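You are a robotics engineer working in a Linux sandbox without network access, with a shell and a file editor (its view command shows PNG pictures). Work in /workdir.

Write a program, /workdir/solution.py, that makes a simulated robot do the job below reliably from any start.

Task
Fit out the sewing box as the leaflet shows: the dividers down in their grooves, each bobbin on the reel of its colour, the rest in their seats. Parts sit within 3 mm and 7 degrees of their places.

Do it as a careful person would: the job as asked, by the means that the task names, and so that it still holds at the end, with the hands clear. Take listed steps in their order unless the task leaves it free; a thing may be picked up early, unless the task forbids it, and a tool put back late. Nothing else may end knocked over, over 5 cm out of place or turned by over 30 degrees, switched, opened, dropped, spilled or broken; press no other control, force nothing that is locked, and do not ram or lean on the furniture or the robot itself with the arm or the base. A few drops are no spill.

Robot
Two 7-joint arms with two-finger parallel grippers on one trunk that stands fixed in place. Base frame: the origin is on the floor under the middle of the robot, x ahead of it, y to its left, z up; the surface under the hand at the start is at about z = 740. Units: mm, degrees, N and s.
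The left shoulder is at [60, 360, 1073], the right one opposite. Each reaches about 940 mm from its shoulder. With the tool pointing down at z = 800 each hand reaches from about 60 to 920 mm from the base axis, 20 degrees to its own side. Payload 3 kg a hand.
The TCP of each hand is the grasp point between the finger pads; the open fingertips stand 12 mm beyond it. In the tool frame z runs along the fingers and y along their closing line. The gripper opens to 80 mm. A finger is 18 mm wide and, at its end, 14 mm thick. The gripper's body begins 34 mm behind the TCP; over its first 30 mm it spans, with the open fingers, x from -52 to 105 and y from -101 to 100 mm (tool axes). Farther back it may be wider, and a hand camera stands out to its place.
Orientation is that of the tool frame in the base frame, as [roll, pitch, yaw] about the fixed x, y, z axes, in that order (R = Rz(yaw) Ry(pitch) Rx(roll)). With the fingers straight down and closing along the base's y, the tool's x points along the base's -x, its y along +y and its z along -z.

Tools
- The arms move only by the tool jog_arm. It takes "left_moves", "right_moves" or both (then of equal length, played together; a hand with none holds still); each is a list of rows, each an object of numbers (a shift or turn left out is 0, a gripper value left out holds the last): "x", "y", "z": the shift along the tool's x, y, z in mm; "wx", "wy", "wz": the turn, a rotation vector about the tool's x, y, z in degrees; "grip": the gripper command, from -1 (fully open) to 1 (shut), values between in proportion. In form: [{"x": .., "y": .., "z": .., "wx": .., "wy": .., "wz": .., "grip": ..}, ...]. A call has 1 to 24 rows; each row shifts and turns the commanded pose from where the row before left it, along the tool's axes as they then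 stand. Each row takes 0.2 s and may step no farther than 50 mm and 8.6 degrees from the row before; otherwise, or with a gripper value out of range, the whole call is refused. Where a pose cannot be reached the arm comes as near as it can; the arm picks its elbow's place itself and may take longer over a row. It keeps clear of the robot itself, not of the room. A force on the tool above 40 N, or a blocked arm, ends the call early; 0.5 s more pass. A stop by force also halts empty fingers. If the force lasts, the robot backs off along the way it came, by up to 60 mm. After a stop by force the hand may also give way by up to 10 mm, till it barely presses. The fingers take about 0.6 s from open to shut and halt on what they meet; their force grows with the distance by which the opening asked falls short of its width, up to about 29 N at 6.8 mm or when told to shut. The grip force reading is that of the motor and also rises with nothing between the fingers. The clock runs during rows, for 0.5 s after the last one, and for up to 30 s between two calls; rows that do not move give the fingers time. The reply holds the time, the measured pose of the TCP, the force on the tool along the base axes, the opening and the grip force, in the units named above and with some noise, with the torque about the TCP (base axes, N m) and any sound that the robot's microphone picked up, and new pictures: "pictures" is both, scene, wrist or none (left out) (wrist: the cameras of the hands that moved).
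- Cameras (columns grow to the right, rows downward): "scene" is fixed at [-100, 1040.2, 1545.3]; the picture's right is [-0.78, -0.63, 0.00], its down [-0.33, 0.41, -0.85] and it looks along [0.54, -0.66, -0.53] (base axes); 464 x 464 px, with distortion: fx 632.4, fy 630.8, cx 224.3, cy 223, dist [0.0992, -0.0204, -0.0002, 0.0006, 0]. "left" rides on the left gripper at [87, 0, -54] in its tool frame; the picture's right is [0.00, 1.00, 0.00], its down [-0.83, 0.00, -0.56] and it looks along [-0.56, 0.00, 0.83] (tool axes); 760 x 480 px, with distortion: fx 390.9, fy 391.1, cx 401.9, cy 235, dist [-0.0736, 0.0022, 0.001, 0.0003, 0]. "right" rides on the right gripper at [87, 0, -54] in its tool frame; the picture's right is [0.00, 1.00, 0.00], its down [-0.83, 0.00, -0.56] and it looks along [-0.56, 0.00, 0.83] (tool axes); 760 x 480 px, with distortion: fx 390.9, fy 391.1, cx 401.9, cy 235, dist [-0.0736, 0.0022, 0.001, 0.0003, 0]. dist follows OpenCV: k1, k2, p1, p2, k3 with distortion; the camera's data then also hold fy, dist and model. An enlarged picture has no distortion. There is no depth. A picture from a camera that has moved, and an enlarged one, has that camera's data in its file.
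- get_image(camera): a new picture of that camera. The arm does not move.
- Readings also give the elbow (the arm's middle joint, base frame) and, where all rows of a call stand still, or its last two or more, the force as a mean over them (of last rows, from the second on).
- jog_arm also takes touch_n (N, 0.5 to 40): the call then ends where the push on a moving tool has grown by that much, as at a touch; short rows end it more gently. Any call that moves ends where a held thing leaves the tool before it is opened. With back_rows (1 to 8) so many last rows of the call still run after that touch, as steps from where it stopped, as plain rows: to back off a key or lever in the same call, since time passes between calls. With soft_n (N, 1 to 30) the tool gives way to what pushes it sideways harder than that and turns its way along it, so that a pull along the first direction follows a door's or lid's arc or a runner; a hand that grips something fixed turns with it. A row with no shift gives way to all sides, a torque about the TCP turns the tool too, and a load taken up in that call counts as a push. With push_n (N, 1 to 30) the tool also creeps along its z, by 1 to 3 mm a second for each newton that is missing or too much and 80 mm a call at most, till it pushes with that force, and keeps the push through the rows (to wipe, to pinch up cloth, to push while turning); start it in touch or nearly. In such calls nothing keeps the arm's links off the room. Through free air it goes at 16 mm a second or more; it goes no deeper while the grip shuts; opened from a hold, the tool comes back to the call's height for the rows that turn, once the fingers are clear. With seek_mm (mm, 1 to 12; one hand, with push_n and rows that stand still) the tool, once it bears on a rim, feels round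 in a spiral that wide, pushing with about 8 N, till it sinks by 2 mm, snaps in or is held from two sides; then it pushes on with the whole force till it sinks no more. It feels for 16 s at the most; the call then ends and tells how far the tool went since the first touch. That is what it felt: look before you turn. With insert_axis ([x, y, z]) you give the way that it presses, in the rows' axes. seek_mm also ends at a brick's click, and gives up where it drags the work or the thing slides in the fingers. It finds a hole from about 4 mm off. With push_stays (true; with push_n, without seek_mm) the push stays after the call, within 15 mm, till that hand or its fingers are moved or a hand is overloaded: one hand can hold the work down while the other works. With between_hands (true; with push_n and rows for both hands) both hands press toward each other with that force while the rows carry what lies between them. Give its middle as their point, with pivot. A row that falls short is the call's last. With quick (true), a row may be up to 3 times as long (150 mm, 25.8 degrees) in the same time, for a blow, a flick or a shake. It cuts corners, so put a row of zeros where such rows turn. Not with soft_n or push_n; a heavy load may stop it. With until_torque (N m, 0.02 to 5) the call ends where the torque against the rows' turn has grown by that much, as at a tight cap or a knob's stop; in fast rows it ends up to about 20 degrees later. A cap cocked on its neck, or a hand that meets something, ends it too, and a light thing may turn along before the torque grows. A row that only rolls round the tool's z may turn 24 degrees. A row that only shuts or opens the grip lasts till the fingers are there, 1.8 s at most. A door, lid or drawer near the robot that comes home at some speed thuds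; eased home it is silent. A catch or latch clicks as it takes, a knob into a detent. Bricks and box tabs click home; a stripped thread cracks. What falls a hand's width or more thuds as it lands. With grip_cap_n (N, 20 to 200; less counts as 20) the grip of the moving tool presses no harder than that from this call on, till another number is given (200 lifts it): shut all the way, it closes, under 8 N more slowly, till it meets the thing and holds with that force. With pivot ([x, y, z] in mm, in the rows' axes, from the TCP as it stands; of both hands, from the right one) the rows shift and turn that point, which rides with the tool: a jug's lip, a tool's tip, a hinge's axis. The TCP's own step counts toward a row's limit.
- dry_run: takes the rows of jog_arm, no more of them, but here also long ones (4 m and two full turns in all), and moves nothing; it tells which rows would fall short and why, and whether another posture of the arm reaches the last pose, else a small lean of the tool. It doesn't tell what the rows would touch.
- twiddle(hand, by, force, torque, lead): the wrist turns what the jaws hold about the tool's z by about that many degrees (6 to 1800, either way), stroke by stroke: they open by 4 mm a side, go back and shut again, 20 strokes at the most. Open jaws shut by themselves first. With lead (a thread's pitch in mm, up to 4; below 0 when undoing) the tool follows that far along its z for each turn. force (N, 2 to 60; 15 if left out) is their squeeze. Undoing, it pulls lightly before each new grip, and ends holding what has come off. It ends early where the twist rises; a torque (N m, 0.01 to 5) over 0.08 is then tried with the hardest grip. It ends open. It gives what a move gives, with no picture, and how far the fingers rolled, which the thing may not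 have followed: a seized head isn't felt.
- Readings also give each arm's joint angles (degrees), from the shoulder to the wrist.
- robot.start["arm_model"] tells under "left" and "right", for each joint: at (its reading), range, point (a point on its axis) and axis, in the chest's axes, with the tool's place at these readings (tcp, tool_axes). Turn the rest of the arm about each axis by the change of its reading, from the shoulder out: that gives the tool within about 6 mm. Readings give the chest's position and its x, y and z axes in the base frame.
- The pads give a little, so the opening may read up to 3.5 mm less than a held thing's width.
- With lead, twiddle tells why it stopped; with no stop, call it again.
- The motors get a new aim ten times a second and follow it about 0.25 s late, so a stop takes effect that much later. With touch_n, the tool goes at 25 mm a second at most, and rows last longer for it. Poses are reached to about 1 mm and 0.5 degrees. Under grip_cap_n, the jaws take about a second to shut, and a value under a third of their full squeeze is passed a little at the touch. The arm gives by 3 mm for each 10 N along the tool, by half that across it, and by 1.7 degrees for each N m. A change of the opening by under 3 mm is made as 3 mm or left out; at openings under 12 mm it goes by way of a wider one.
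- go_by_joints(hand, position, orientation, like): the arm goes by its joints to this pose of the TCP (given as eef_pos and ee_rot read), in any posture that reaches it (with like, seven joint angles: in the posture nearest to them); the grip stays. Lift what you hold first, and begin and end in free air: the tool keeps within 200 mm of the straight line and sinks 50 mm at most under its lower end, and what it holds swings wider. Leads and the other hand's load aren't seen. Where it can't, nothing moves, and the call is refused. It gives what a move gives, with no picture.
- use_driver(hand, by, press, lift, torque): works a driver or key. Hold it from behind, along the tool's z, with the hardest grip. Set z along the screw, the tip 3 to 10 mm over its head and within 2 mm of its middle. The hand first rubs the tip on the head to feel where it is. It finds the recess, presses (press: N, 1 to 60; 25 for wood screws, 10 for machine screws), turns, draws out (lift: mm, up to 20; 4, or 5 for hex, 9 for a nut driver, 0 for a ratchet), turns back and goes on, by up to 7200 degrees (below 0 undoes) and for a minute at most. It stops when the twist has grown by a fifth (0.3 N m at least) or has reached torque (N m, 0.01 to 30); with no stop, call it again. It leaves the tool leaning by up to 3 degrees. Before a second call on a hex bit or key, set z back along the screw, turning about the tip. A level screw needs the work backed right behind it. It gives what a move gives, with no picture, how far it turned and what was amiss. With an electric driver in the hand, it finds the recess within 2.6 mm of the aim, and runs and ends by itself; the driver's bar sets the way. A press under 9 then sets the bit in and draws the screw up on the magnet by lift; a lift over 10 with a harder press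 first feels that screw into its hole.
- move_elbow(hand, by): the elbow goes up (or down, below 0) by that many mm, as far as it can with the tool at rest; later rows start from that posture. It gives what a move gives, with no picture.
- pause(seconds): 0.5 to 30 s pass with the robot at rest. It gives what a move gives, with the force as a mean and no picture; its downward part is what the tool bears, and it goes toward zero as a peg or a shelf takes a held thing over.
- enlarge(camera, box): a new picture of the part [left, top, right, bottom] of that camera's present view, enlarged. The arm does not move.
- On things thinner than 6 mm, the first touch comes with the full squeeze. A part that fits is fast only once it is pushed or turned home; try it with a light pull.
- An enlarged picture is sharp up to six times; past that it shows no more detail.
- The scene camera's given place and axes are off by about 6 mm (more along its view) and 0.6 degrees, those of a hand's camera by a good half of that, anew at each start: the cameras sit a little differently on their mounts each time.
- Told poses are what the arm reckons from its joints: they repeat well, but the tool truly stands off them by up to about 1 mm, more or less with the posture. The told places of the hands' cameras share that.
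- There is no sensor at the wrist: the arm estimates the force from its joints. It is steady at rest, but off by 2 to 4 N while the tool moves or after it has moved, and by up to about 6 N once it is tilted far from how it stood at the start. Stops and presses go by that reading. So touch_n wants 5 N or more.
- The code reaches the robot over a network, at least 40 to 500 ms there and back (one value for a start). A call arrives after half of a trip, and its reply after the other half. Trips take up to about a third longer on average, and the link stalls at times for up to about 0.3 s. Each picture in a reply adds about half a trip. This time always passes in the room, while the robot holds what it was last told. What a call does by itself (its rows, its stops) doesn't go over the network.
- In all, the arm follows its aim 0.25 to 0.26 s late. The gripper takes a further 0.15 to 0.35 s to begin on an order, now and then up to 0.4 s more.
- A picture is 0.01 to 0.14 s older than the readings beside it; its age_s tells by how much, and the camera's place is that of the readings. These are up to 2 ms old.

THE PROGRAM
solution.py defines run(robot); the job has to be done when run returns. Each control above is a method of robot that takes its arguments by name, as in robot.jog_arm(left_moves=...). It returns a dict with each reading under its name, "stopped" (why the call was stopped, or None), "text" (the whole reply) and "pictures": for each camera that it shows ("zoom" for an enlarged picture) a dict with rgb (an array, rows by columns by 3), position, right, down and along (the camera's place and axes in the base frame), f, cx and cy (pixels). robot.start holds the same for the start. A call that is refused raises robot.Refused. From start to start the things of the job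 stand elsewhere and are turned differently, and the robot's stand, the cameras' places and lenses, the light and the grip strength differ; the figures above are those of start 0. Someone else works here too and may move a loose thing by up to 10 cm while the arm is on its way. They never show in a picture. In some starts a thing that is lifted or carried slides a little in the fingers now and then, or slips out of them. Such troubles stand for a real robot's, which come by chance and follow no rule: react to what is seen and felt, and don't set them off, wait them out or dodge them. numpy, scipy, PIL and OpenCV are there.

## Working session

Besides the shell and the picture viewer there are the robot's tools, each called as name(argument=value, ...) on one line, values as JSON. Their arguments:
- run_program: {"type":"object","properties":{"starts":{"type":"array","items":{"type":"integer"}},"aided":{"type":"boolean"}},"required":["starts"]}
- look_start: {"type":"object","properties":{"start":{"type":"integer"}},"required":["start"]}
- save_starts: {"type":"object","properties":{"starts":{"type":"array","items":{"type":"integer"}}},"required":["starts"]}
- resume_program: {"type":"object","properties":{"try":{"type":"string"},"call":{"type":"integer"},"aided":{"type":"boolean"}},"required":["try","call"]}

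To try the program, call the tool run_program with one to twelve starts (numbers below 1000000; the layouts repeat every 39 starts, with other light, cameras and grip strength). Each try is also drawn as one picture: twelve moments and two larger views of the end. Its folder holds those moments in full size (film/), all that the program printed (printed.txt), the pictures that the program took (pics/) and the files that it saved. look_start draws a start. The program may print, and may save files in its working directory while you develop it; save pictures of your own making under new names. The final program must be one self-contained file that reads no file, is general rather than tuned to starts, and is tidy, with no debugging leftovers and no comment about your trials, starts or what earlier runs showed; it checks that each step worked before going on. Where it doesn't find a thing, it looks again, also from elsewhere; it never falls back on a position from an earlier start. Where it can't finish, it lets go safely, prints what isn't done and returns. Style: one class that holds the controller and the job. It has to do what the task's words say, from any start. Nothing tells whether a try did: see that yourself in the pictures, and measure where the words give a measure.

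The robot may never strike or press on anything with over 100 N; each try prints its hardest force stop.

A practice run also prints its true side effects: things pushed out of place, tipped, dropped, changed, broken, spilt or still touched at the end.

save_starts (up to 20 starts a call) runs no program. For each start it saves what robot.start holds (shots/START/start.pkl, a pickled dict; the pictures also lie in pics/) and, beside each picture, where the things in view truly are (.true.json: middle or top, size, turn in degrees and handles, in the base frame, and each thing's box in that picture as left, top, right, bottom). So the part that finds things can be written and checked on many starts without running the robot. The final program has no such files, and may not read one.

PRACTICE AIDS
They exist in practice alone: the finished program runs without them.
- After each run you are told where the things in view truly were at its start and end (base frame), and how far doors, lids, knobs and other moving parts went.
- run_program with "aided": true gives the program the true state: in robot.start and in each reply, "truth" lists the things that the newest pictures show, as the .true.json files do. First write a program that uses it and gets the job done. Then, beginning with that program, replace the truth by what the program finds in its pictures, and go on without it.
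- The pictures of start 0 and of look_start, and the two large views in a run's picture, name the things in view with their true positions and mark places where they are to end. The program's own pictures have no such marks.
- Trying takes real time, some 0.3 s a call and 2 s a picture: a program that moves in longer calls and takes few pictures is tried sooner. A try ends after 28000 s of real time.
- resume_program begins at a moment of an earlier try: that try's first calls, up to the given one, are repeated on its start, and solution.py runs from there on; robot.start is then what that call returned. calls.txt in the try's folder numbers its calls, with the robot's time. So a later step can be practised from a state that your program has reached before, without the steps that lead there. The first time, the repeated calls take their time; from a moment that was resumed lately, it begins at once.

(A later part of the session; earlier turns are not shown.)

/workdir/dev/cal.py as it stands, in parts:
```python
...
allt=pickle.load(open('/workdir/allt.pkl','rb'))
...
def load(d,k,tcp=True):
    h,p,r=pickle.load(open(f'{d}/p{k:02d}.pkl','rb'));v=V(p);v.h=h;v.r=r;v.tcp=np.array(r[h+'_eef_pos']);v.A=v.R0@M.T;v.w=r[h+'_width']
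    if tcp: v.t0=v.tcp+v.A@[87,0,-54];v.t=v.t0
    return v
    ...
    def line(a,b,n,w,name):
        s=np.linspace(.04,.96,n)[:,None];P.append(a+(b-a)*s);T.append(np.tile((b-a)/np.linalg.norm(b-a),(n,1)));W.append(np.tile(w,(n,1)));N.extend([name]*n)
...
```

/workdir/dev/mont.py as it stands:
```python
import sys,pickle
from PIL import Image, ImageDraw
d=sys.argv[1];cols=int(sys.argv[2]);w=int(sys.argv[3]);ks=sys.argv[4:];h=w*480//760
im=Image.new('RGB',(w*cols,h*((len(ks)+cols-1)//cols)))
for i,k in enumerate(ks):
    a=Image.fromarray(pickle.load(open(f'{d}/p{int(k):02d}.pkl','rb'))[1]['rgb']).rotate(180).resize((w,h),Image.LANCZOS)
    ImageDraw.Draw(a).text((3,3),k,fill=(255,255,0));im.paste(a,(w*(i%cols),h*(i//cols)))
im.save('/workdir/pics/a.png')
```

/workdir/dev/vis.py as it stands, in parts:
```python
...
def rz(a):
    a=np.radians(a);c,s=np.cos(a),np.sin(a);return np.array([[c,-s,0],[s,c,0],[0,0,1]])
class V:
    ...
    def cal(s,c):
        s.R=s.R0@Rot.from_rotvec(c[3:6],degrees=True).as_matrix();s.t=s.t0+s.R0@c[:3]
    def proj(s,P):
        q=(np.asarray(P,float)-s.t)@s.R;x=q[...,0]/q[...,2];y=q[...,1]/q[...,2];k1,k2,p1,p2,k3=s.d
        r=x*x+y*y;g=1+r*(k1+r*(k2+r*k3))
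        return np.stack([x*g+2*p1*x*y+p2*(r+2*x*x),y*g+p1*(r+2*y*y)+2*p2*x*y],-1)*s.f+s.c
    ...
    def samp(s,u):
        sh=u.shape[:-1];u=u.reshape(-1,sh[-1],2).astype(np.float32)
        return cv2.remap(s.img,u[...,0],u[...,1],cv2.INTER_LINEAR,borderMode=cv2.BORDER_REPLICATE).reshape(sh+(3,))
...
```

View /workdir/pics/a.png

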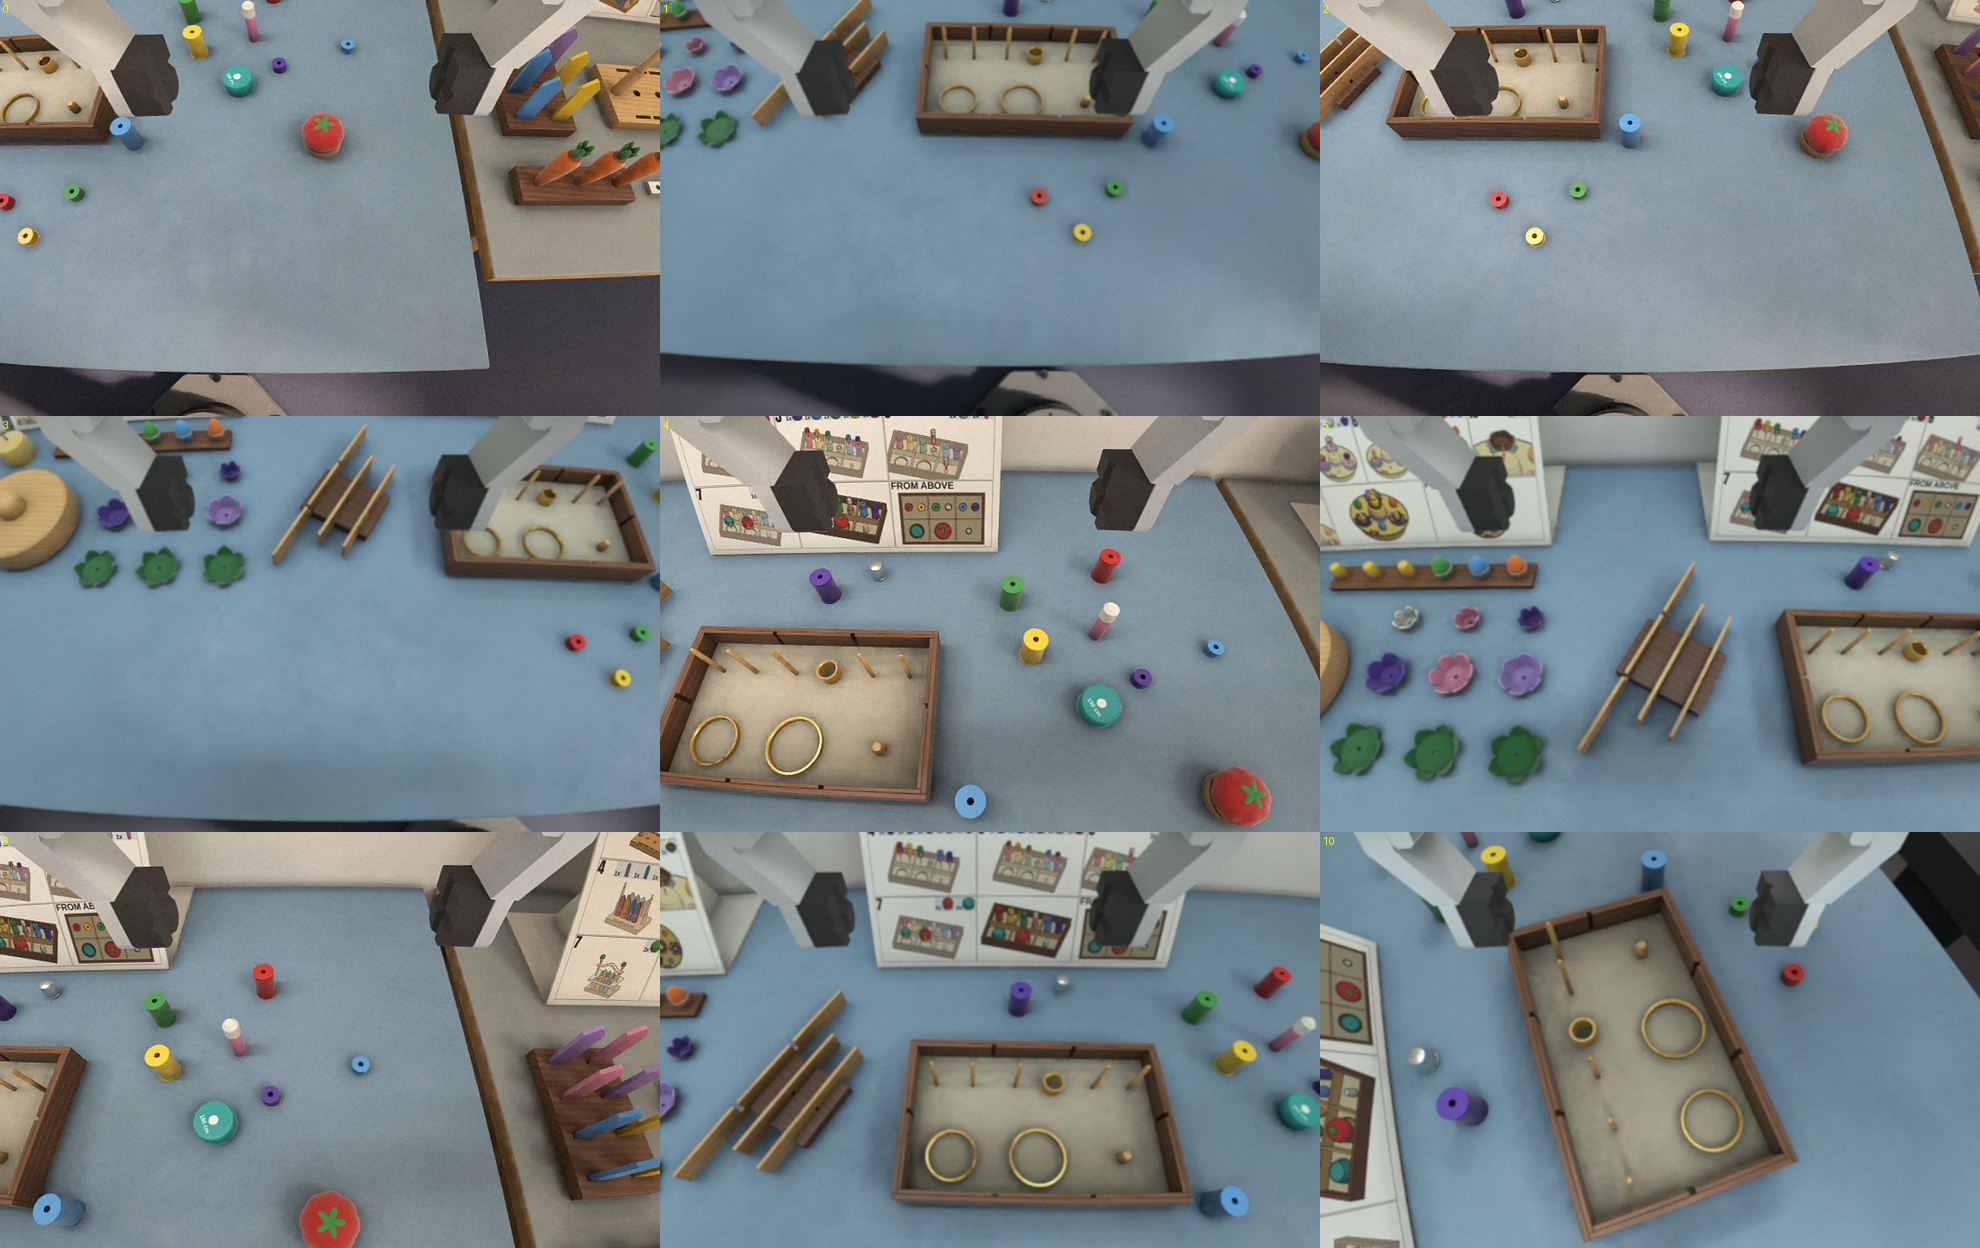

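```bash
cd /workdir && cat > dev/col.py <<'E'
import sys;sys.path.insert(0,'/workdir/dev')
from cal import *
from PIL import Image, ImageDraw
X=pickle.load(open('/workdir/dev/X.pkl','rb'))
rng=np.random.default_rng(0)
D={};TB=[]
def add(n,c): D.setdefault(n,[]).append(c)
for s in X:
    B=X[s][12:16]
    for k in range(8):
        v=load(f'/workdir/runs/008_start{s}',k);v.cal(X[s][:6] if v.h=='left' else X[s][6:12])
        def S(P):
            u=v.proj(P);ok=(u[:,0]>3)&(u[:,0]<756)&(u[:,1]>3)&(u[:,1]<335)&((P-v.t)@v.R[:,2]>0.55*np.linalg.norm(P-v.t,axis=1))
            return v.samp(u[None,ok])[0] if ok.any() else np.zeros((0,3))
        t=S(np.c_[rng.uniform(300,850,4000),rng.uniform(-380,550,4000),np.full(4000,740)]);t=t[t[:,2]>t[:,0]*1.05];tb=np.median(t,0);TB.append(np.r_[s,k,tb])
        L=lambda c:np.log((c+4)/(tb+4))
        add('table',L(t[:200]))
        for n,o in allt[s].items():
            c=np.array(o['centre']);sz=o['size']
            if 'divider' in n:
                R=rz(o['yaw']);P=np.c_[rng.uniform(-70,70,40),np.zeros(40),rng.uniform(5,12,40)]@R.T+c;add('divider',L(S(P)));continue
            if n=='sewing box':
                R=rz(B[3]);add('floor',L(S(np.c_[rng.uniform(-100,100,40),rng.uniform(-5,5,40),np.full(40,10)]@R.T+B[:3])))
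                add('wall',L(S(np.c_[rng.uniform(-130,130,40),rng.choice([-80,80],40),np.full(40,35)]@R.T+B[:3])));continue
            a=rng.uniform(0,6.28,20);r=sz[0]/2*rng.uniform(.55,.7,20);n=n.split()[0]
            add(n+' top',L(S(c+np.c_[r*np.cos(a),r*np.sin(a),np.full(20,sz[2]/2)])))
            d=(v.t-c)[:2];dd=np.linalg.norm(d)
            if dd>130 and sz[2]>30:
                a=np.arctan2(d[1],d[0])+rng.uniform(-.9,.9,20);r=sz[0]/2*.9
                add(n+' side',L(S(c+np.c_[r*np.cos(a),r*np.sin(a),rng.uniform(-.35,.1,20)*sz[2]])))
print(np.array(TB)[[i for i in range(96) if i%8 in(0,1)]].round().astype(int).tolist())
D={k:np.vstack(v) for k,v in D.items()};pickle.dump(D,open('/workdir/dev/D.pkl','wb'))
im=Image.new('RGB',(1100,1000),'white');d=ImageDraw.Draw(im)
for i in np.arange(-2,3,.5): d.line([(450+i*280,0),(450+i*280,1000)],fill='#ddd');d.line([(0,400-i*280),(1100,400-i*280)],fill='#ddd');d.text((450+i*280,0),str(i),fill='black');d.text((0,400-i*280),str(i),fill='black')
for k,c in D.items():
    u=c[:,0]-c[:,1];w=c[:,2]-c[:,1];l=c.mean(1)
    print(f'{k:14s}',len(c),'u',np.percentile(u,[5,50,95]).round(2),'v',np.percentile(w,[5,50,95]).round(2),'l',np.percentile(l,[5,50,95]).round(2))
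    col=tuple(np.clip(np.exp(np.median(c,0))*[110,140,165],0,230).astype(int))
    for a,b in list(zip(u,w))[::max(1,len(u)//900)]: d.ellipse([450+a*280-1,400-b*280-1,450+a*280+1,400-b*280+1],fill=col)
for k,c in D.items(): m=np.median(c,0);d.text((450+(m[0]-m[1])*280,400-(m[2]-m[1])*280),k,fill='black')
im.save('/workdir/pics/a.png')
E
python3 dev/col.py
```

```text
[[0, 0, 109, 134, 159], [0, 1, 108, 126, 148], [4, 0, 134, 145, 157], [4, 1, 114, 117, 124], [9, 0, 137, 152, 161], [9, 1, 114, 139, 156], [10, 0, 130, 143, 143], [10, 1, 101, 118, 128], [14, 0, 93, 105, 114], [14, 1, 107, 120, 132], [20, 0, 117, 133, 143], [20, 1, 84, 98, 109], [24, 0, 141, 149, 157], [24, 1, 84, 93, 103], [25, 0, 119, 130, 131], [25, 1, 100, 115, 124], [26, 0, 114, 126, 136], [26, 1, 106, 117, 127], [27, 0, 131, 148, 162], [27, 1, 122, 141, 154], [29, 0, 132, 150, 153], [29, 1, 126, 140, 144], [32, 0, 116, 131, 137], [32, 1, 110, 121, 125]]
table          19200 u [-0.03  0.    0.04] v [-0.04 -0.    0.04] l [-0.31  0.    0.18]
floor          1872 u [0.19 0.22 0.25] v [-0.29 -0.25 -0.2 ] l [-0.05  0.17  0.38]
wall           1548 u [0.42 0.48 0.55] v [-0.45 -0.36 -0.28] l [-0.64 -0.43 -0.26]
divider        3799 u [0.32 0.38 0.47] v [-0.62 -0.47 -0.38] l [-0.61  0.09  0.32]
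red top        1554 u [0.92 1.21 1.38] v [-0.2  -0.15 -0.09] l [-0.48 -0.35 -0.09]
red side       738 u [0.63 0.86 1.16] v [-0.24 -0.11 -0.05] l [-1.29 -0.86 -0.01]
yellow top     1380 u [0.25 0.32 0.34] v [-1.38 -1.2  -0.86] l [-0.15  0.05  0.22]
yellow side    617 u [0.25 0.3  0.34] v [-1.15 -0.85 -0.6 ] l [-0.76 -0.47  0.13]
green top      1516 u [-0.5  -0.43 -0.21] v [-0.77 -0.67 -0.43] l [-0.43 -0.23  0.09]
green side     731 u [-0.44 -0.23 -0.08] v [-0.61 -0.47 -0.35] l [-1.09 -0.75 -0.04]
blue top       1496 u [-0.35 -0.31 -0.21] v [0.14 0.18 0.21] l [-0.05  0.1   0.26]
blue side      712 u [-0.31 -0.2  -0.06] v [0.11 0.19 0.24] l [-0.83 -0.54  0.15]
purple top     1555 u [0.34 0.47 0.55] v [0.49 0.66 0.75] l [-0.4  -0.27 -0.08]
purple side    796 u [0.21 0.31 0.45] v [0.2  0.38 0.59] l [-1.18 -0.76 -0.02]
needle top     661 u [0.05 0.17 0.21] v [-0.21 -0.16 -0.04] l [-0.04  0.41  0.69]
needle side    672 u [0.44 0.56 0.63] v [-0.01  0.07  0.12] l [-0.6  -0.3   0.37]
round top      700 u [-0.97 -0.69 -0.17] v [-0.16 -0.14 -0.11] l [-0.28 -0.14  0.29]
```

View /workdir/pics/a.png

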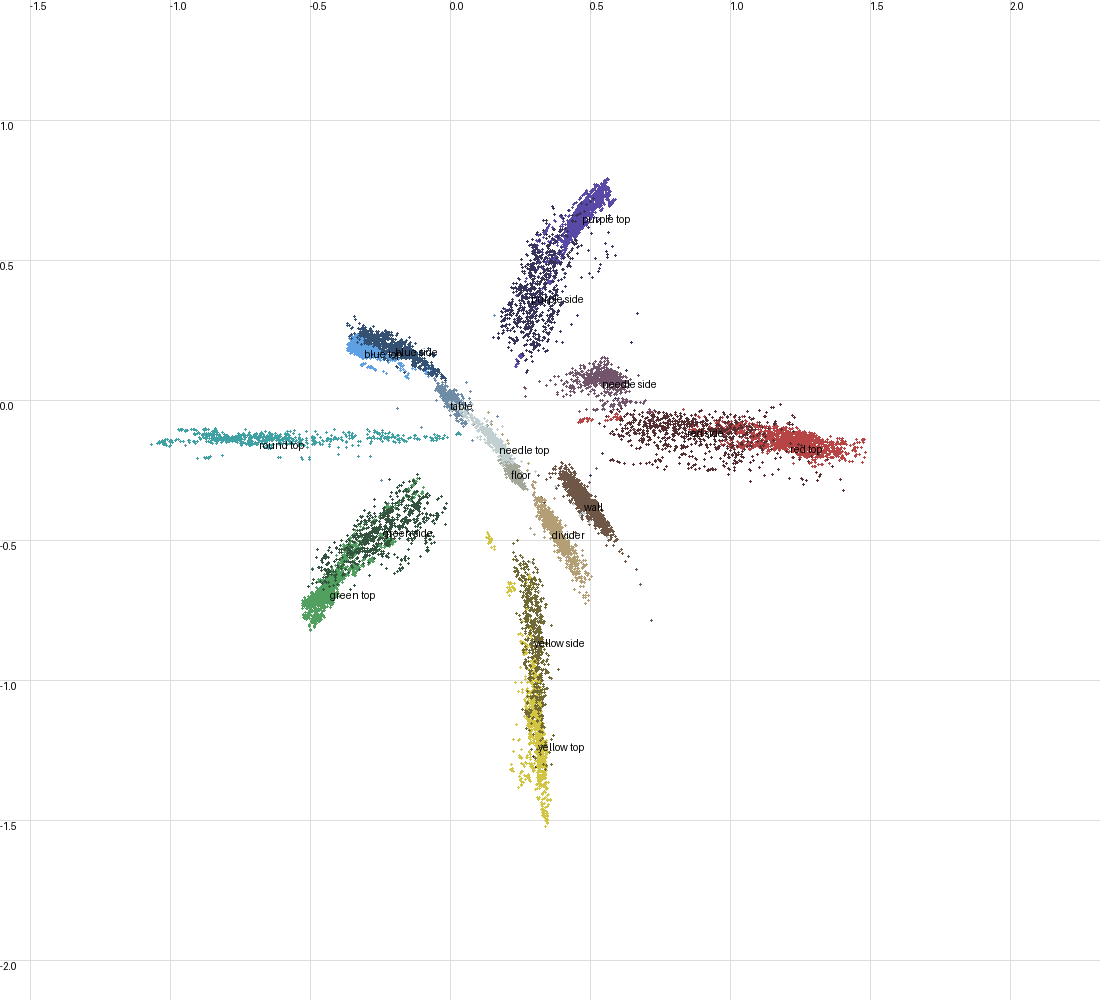

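```bash
cd /workdir && cat > dev/t1.py <<'E'
import sys;sys.path.insert(0,'/workdir/dev')
from cal import *
from PIL import Image
rng=np.random.default_rng(0)
for s in [0,4,10,24]:
  for h in('left','right'):
    o=[]
    for k in range(20):
        v=load(f'/workdir/runs/008_start{s}',k)
        if v.h!=h: continue
        P=np.c_[rng.uniform(300,850,4000),rng.uniform(-380,550,4000),np.full(4000,740)]
        u=v.proj(P);ok=(u[:,0]>3)&(u[:,0]<756)&(u[:,1]>3)&(u[:,1]<335)&((P-v.t)@v.R[:,2]>0.55*np.linalg.norm(P-v.t,axis=1))
        t=v.samp(u[None,ok])[0];t=np.median(t[t[:,2]>t[:,0]*1.05],0);o.append(f'{np.log(t[0]/t[1]):.2f},{np.log(t[2]/t[1]):.2f},{t[1]:.0f}')
    print(s,h,' '.join(o))
E
python3 dev/t1.py; python3 dev/mont.py runs/006_start0 3 640 13 14 19 15 12 11
```

```text
0 left -0.16,0.17,125 -0.15,0.16,123 -0.16,0.17,112 -0.16,0.17,121 -0.15,0.17,103 -0.16,0.17,116 -0.15,0.16,124 -0.15,0.17,122 -0.16,0.16,113 -0.16,0.17,121 -0.16,0.17,123
0 right -0.21,0.17,134 -0.21,0.17,132 -0.21,0.18,121 -0.21,0.18,124 -0.21,0.17,130 -0.21,0.16,131 -0.21,0.16,137 -0.21,0.16,135 -0.21,0.16,134
4 left -0.03,0.06,117 -0.03,0.06,124 -0.03,0.07,101 -0.03,0.07,100 -0.02,0.06,99 -0.04,0.07,109 -0.03,0.07,119 -0.03,0.05,103 -0.03,0.06,110 -0.03,0.07,104 -0.03,0.06,114
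4 right -0.08,0.08,145 -0.08,0.09,134 -0.08,0.09,134 -0.08,0.09,137 -0.09,0.10,134 -0.09,0.09,146 -0.09,0.10,132 -0.08,0.09,152 -0.08,0.09,158
10 left -0.16,0.08,121 -0.18,0.11,112 -0.19,0.12,110 -0.19,0.11,92 -0.16,0.06,117 -0.19,0.10,119 -0.20,0.11,104 -0.17,0.10,116 -0.19,0.10,102 -0.16,0.09,112 -0.16,0.09,111
10 right -0.10,0.00,143 -0.10,0.01,147 -0.14,0.06,99 -0.14,0.06,111 -0.13,0.06,120 -0.12,0.04,132 -0.13,0.05,147 -0.13,0.06,120 -0.13,0.06,113
24 left -0.10,0.10,93 -0.09,0.09,92 -0.10,0.10,89 -0.10,0.09,94 -0.10,0.10,95 -0.10,0.10,104 -0.09,0.10,95 -0.10,0.10,96 -0.09,0.09,89 -0.10,0.10,103 -0.10,0.09,100
24 right -0.06,0.05,149 -0.06,0.05,142 -0.07,0.07,119 -0.08,0.07,108 -0.08,0.08,125 -0.09,0.08,122 -0.08,0.09,124 -0.08,0.08,128 -0.08,0.08,127
```

View /workdir/pics/a.png

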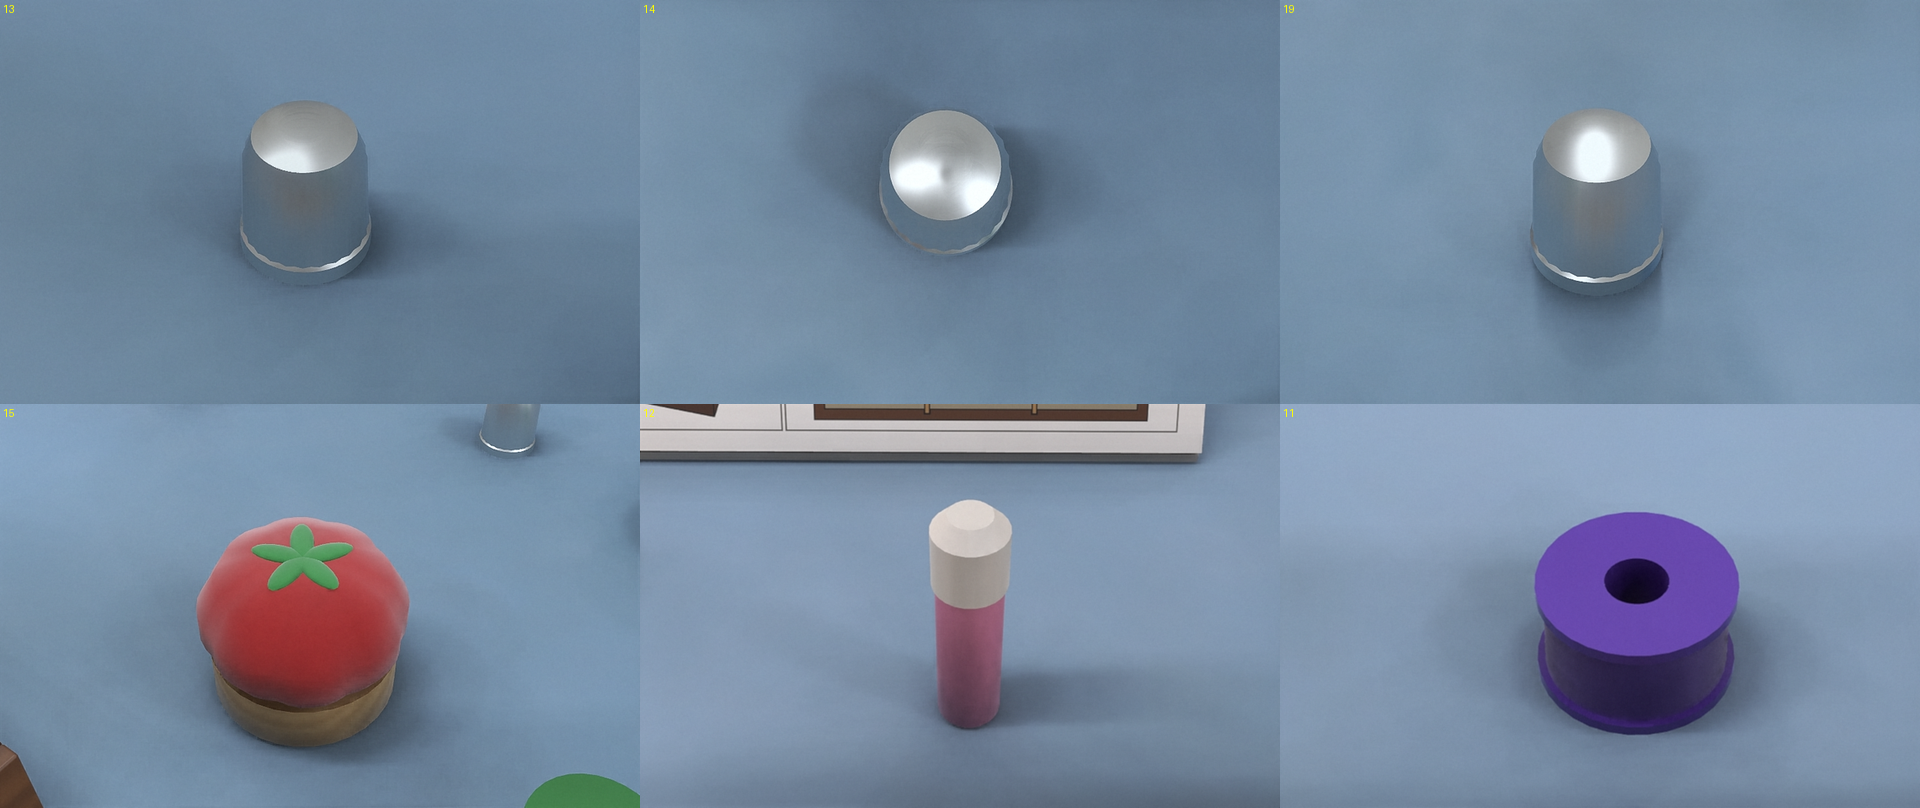

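```bash
cd /workdir && df -h . | tail -1; ls runs/008_start9/pics | head -8; head -c 1200 runs/008_start9/calls.txt; cat runs/008_start9/pics/$(ls runs/008_start9/pics | grep json | sed -n 5p); python3 -c "
import pickle
h,p,r=pickle.load(open('runs/008_start9/p10.pkl','rb'))
print({k:v for k,v in p.items() if k!='rgb'})
print({k:v for k,v in r.items() if k not in('truth','arm_model')})
"
```

```text
/dev/vda        252G  2.1G   80G   3% /
000_left.json
000_left.png
000_right.json
000_right.png
000_scene.json
000_scene.png
001_left.json
001_left.png
1 2.0 s jog_arm
2 4.2 s jog_arm
3 6.5 s jog_arm
4 8.7 s jog_arm
5 10.9 s jog_arm
6 12.7 s jog_arm
7 15.9 s jog_arm
8 21.3 s jog_arm
9 24.7 s jog_arm
10 27.3 s jog_arm
11 31.5 s jog_arm
12 33.1 s jog_arm
13 34.2 s jog_arm
14 37.0 s jog_arm
15 40.2 s jog_arm
16 42.6 s jog_arm
17 46.2 s jog_arm
18 48.6 s jog_arm
19 50.2 s jog_arm
20 51.4 s jog_arm
21 54.4 s jog_arm
{"position": [337.2, -279.7, 1135.0], "right": [0.0003, 1.0, -0.0008], "down": [0.9394, -0.0, 0.3429], "along": [0.3429, -0.0009, -0.9394], "f": 390.9, "cx": 401.9, "cy": 235.0, "fy": 391.1, "dist": [-0.0736, 0.0022, 0.001, 0.0003, 0], "model": "radial", "age_s": 0.054}{'position': array([ 710.5,  228.9, 1036.6]), 'right': array([ 0.9367, -0.3503,  0.001 ]), 'down': array([-0.3295, -0.8801,  0.3417]), 'along': array([-0.1187, -0.3204, -0.9398]), 'f': 390.9, 'cx': 401.9, 'cy': 235.0, 'fy': 391.1, 'dist': array([-0.0736,  0.0022,  0.001 ,  0.0003,  0.    ]), 'model': 'radial', 'age_s': 0.048}
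{'stopped': None, 'text': "time: 21.3\nleft_eef_pos: [684.7, 163.5, 963.5]\nleft_ee_rot: [-180.0, -14.2, 69.6]\nleft_force: [0.3, -1.1, -0.1]\nleft_mean force: [0.16, -1.05, 0.07]\nleft_wrist_torque: [-0.09, -0.03, -0.12]\nleft_width: 80.0\nleft_finger_force: 0.1\nleft_joint angles: [12.4, 25.2, 9.4, 100.6, -22.0, 56.6, -77.0]\nleft_elbow: [260.1, 301.9, 1324.1]\nright_eef_pos: [420.2, -380.0, 1059.8]\nright_ee_rot: [-179.8, 0.0, -179.8]\nright_force: [-0.6, -0.1, 0.5]\nright_mean force: [-0.48, -0.18, 0.43]\nright_wrist_torque: [-0.08, -0.16, 0.11]\nright_width: 80.0\nright_finger_force: 0.1\nright_joint angles: [-2.9, -32.9, -0.2, 152.3, -0.3, 60.7, -3.1]\nright_elbow: [-42.2, -355.0, 1383.0]\nleft joints allow a turn about the tool's z of: [140.0, -240.0]\nchest position: [-0.1, -0.0, 1072.8]\nchest axes: [[1.0, 0.0, 0.0], [0.0, 1.0, 0.0], [0.0, 0.0, 1.0]]", 'time': 21.3, 'left_eef_pos': [684.7, 163.5, 963.5], 'left_ee_rot': [-180.0, -14.2, 69.6], 'left_force': [0.3, -1.1, -0.1], 'left_wrist_torque': [-0.09, -0.03, -0.12], 'left_width': 80.0, 'left_finger_force': 0.1, 'left_joint angles': [12.4, 25.2, 9.4, 100.6, -22.0, 56.6, -77.0], 'left_elbow': [260.1, 301.9, 1324.1], 'right_eef_pos': [420.2, -380.0, 1059.8], 'right_ee_rot': [-179.8, 0.0, -179.8], 'right_force': [-0.6, -0.1, 0.5], 'right_wrist_torque': [-0.08, -0.16, 0.11], 'right_width': 80.0, 'right_finger_force': 0.1, 'right_joint angles': [-2.9, -32.9, -0.2, 152.3, -0.3, 60.7, -3.1], 'right_elbow': [-42.2, -355.0, 1383.0], 'chest position': [-0.1, -0.0, 1072.8], 'chest axes': [[1.0, 0.0, 0.0], [0.0, 1.0, 0.0], [0.0, 0.0, 1.0]], 'left_mean force': [0.16, -1.05, 0.07], 'right_mean force': [-0.48, -0.18, 0.43], "left joints allow a turn about the tool's z of": [140.0, -240.0], "right joints allow a turn about the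 tool's z of": [180.0, -260.0]}
```

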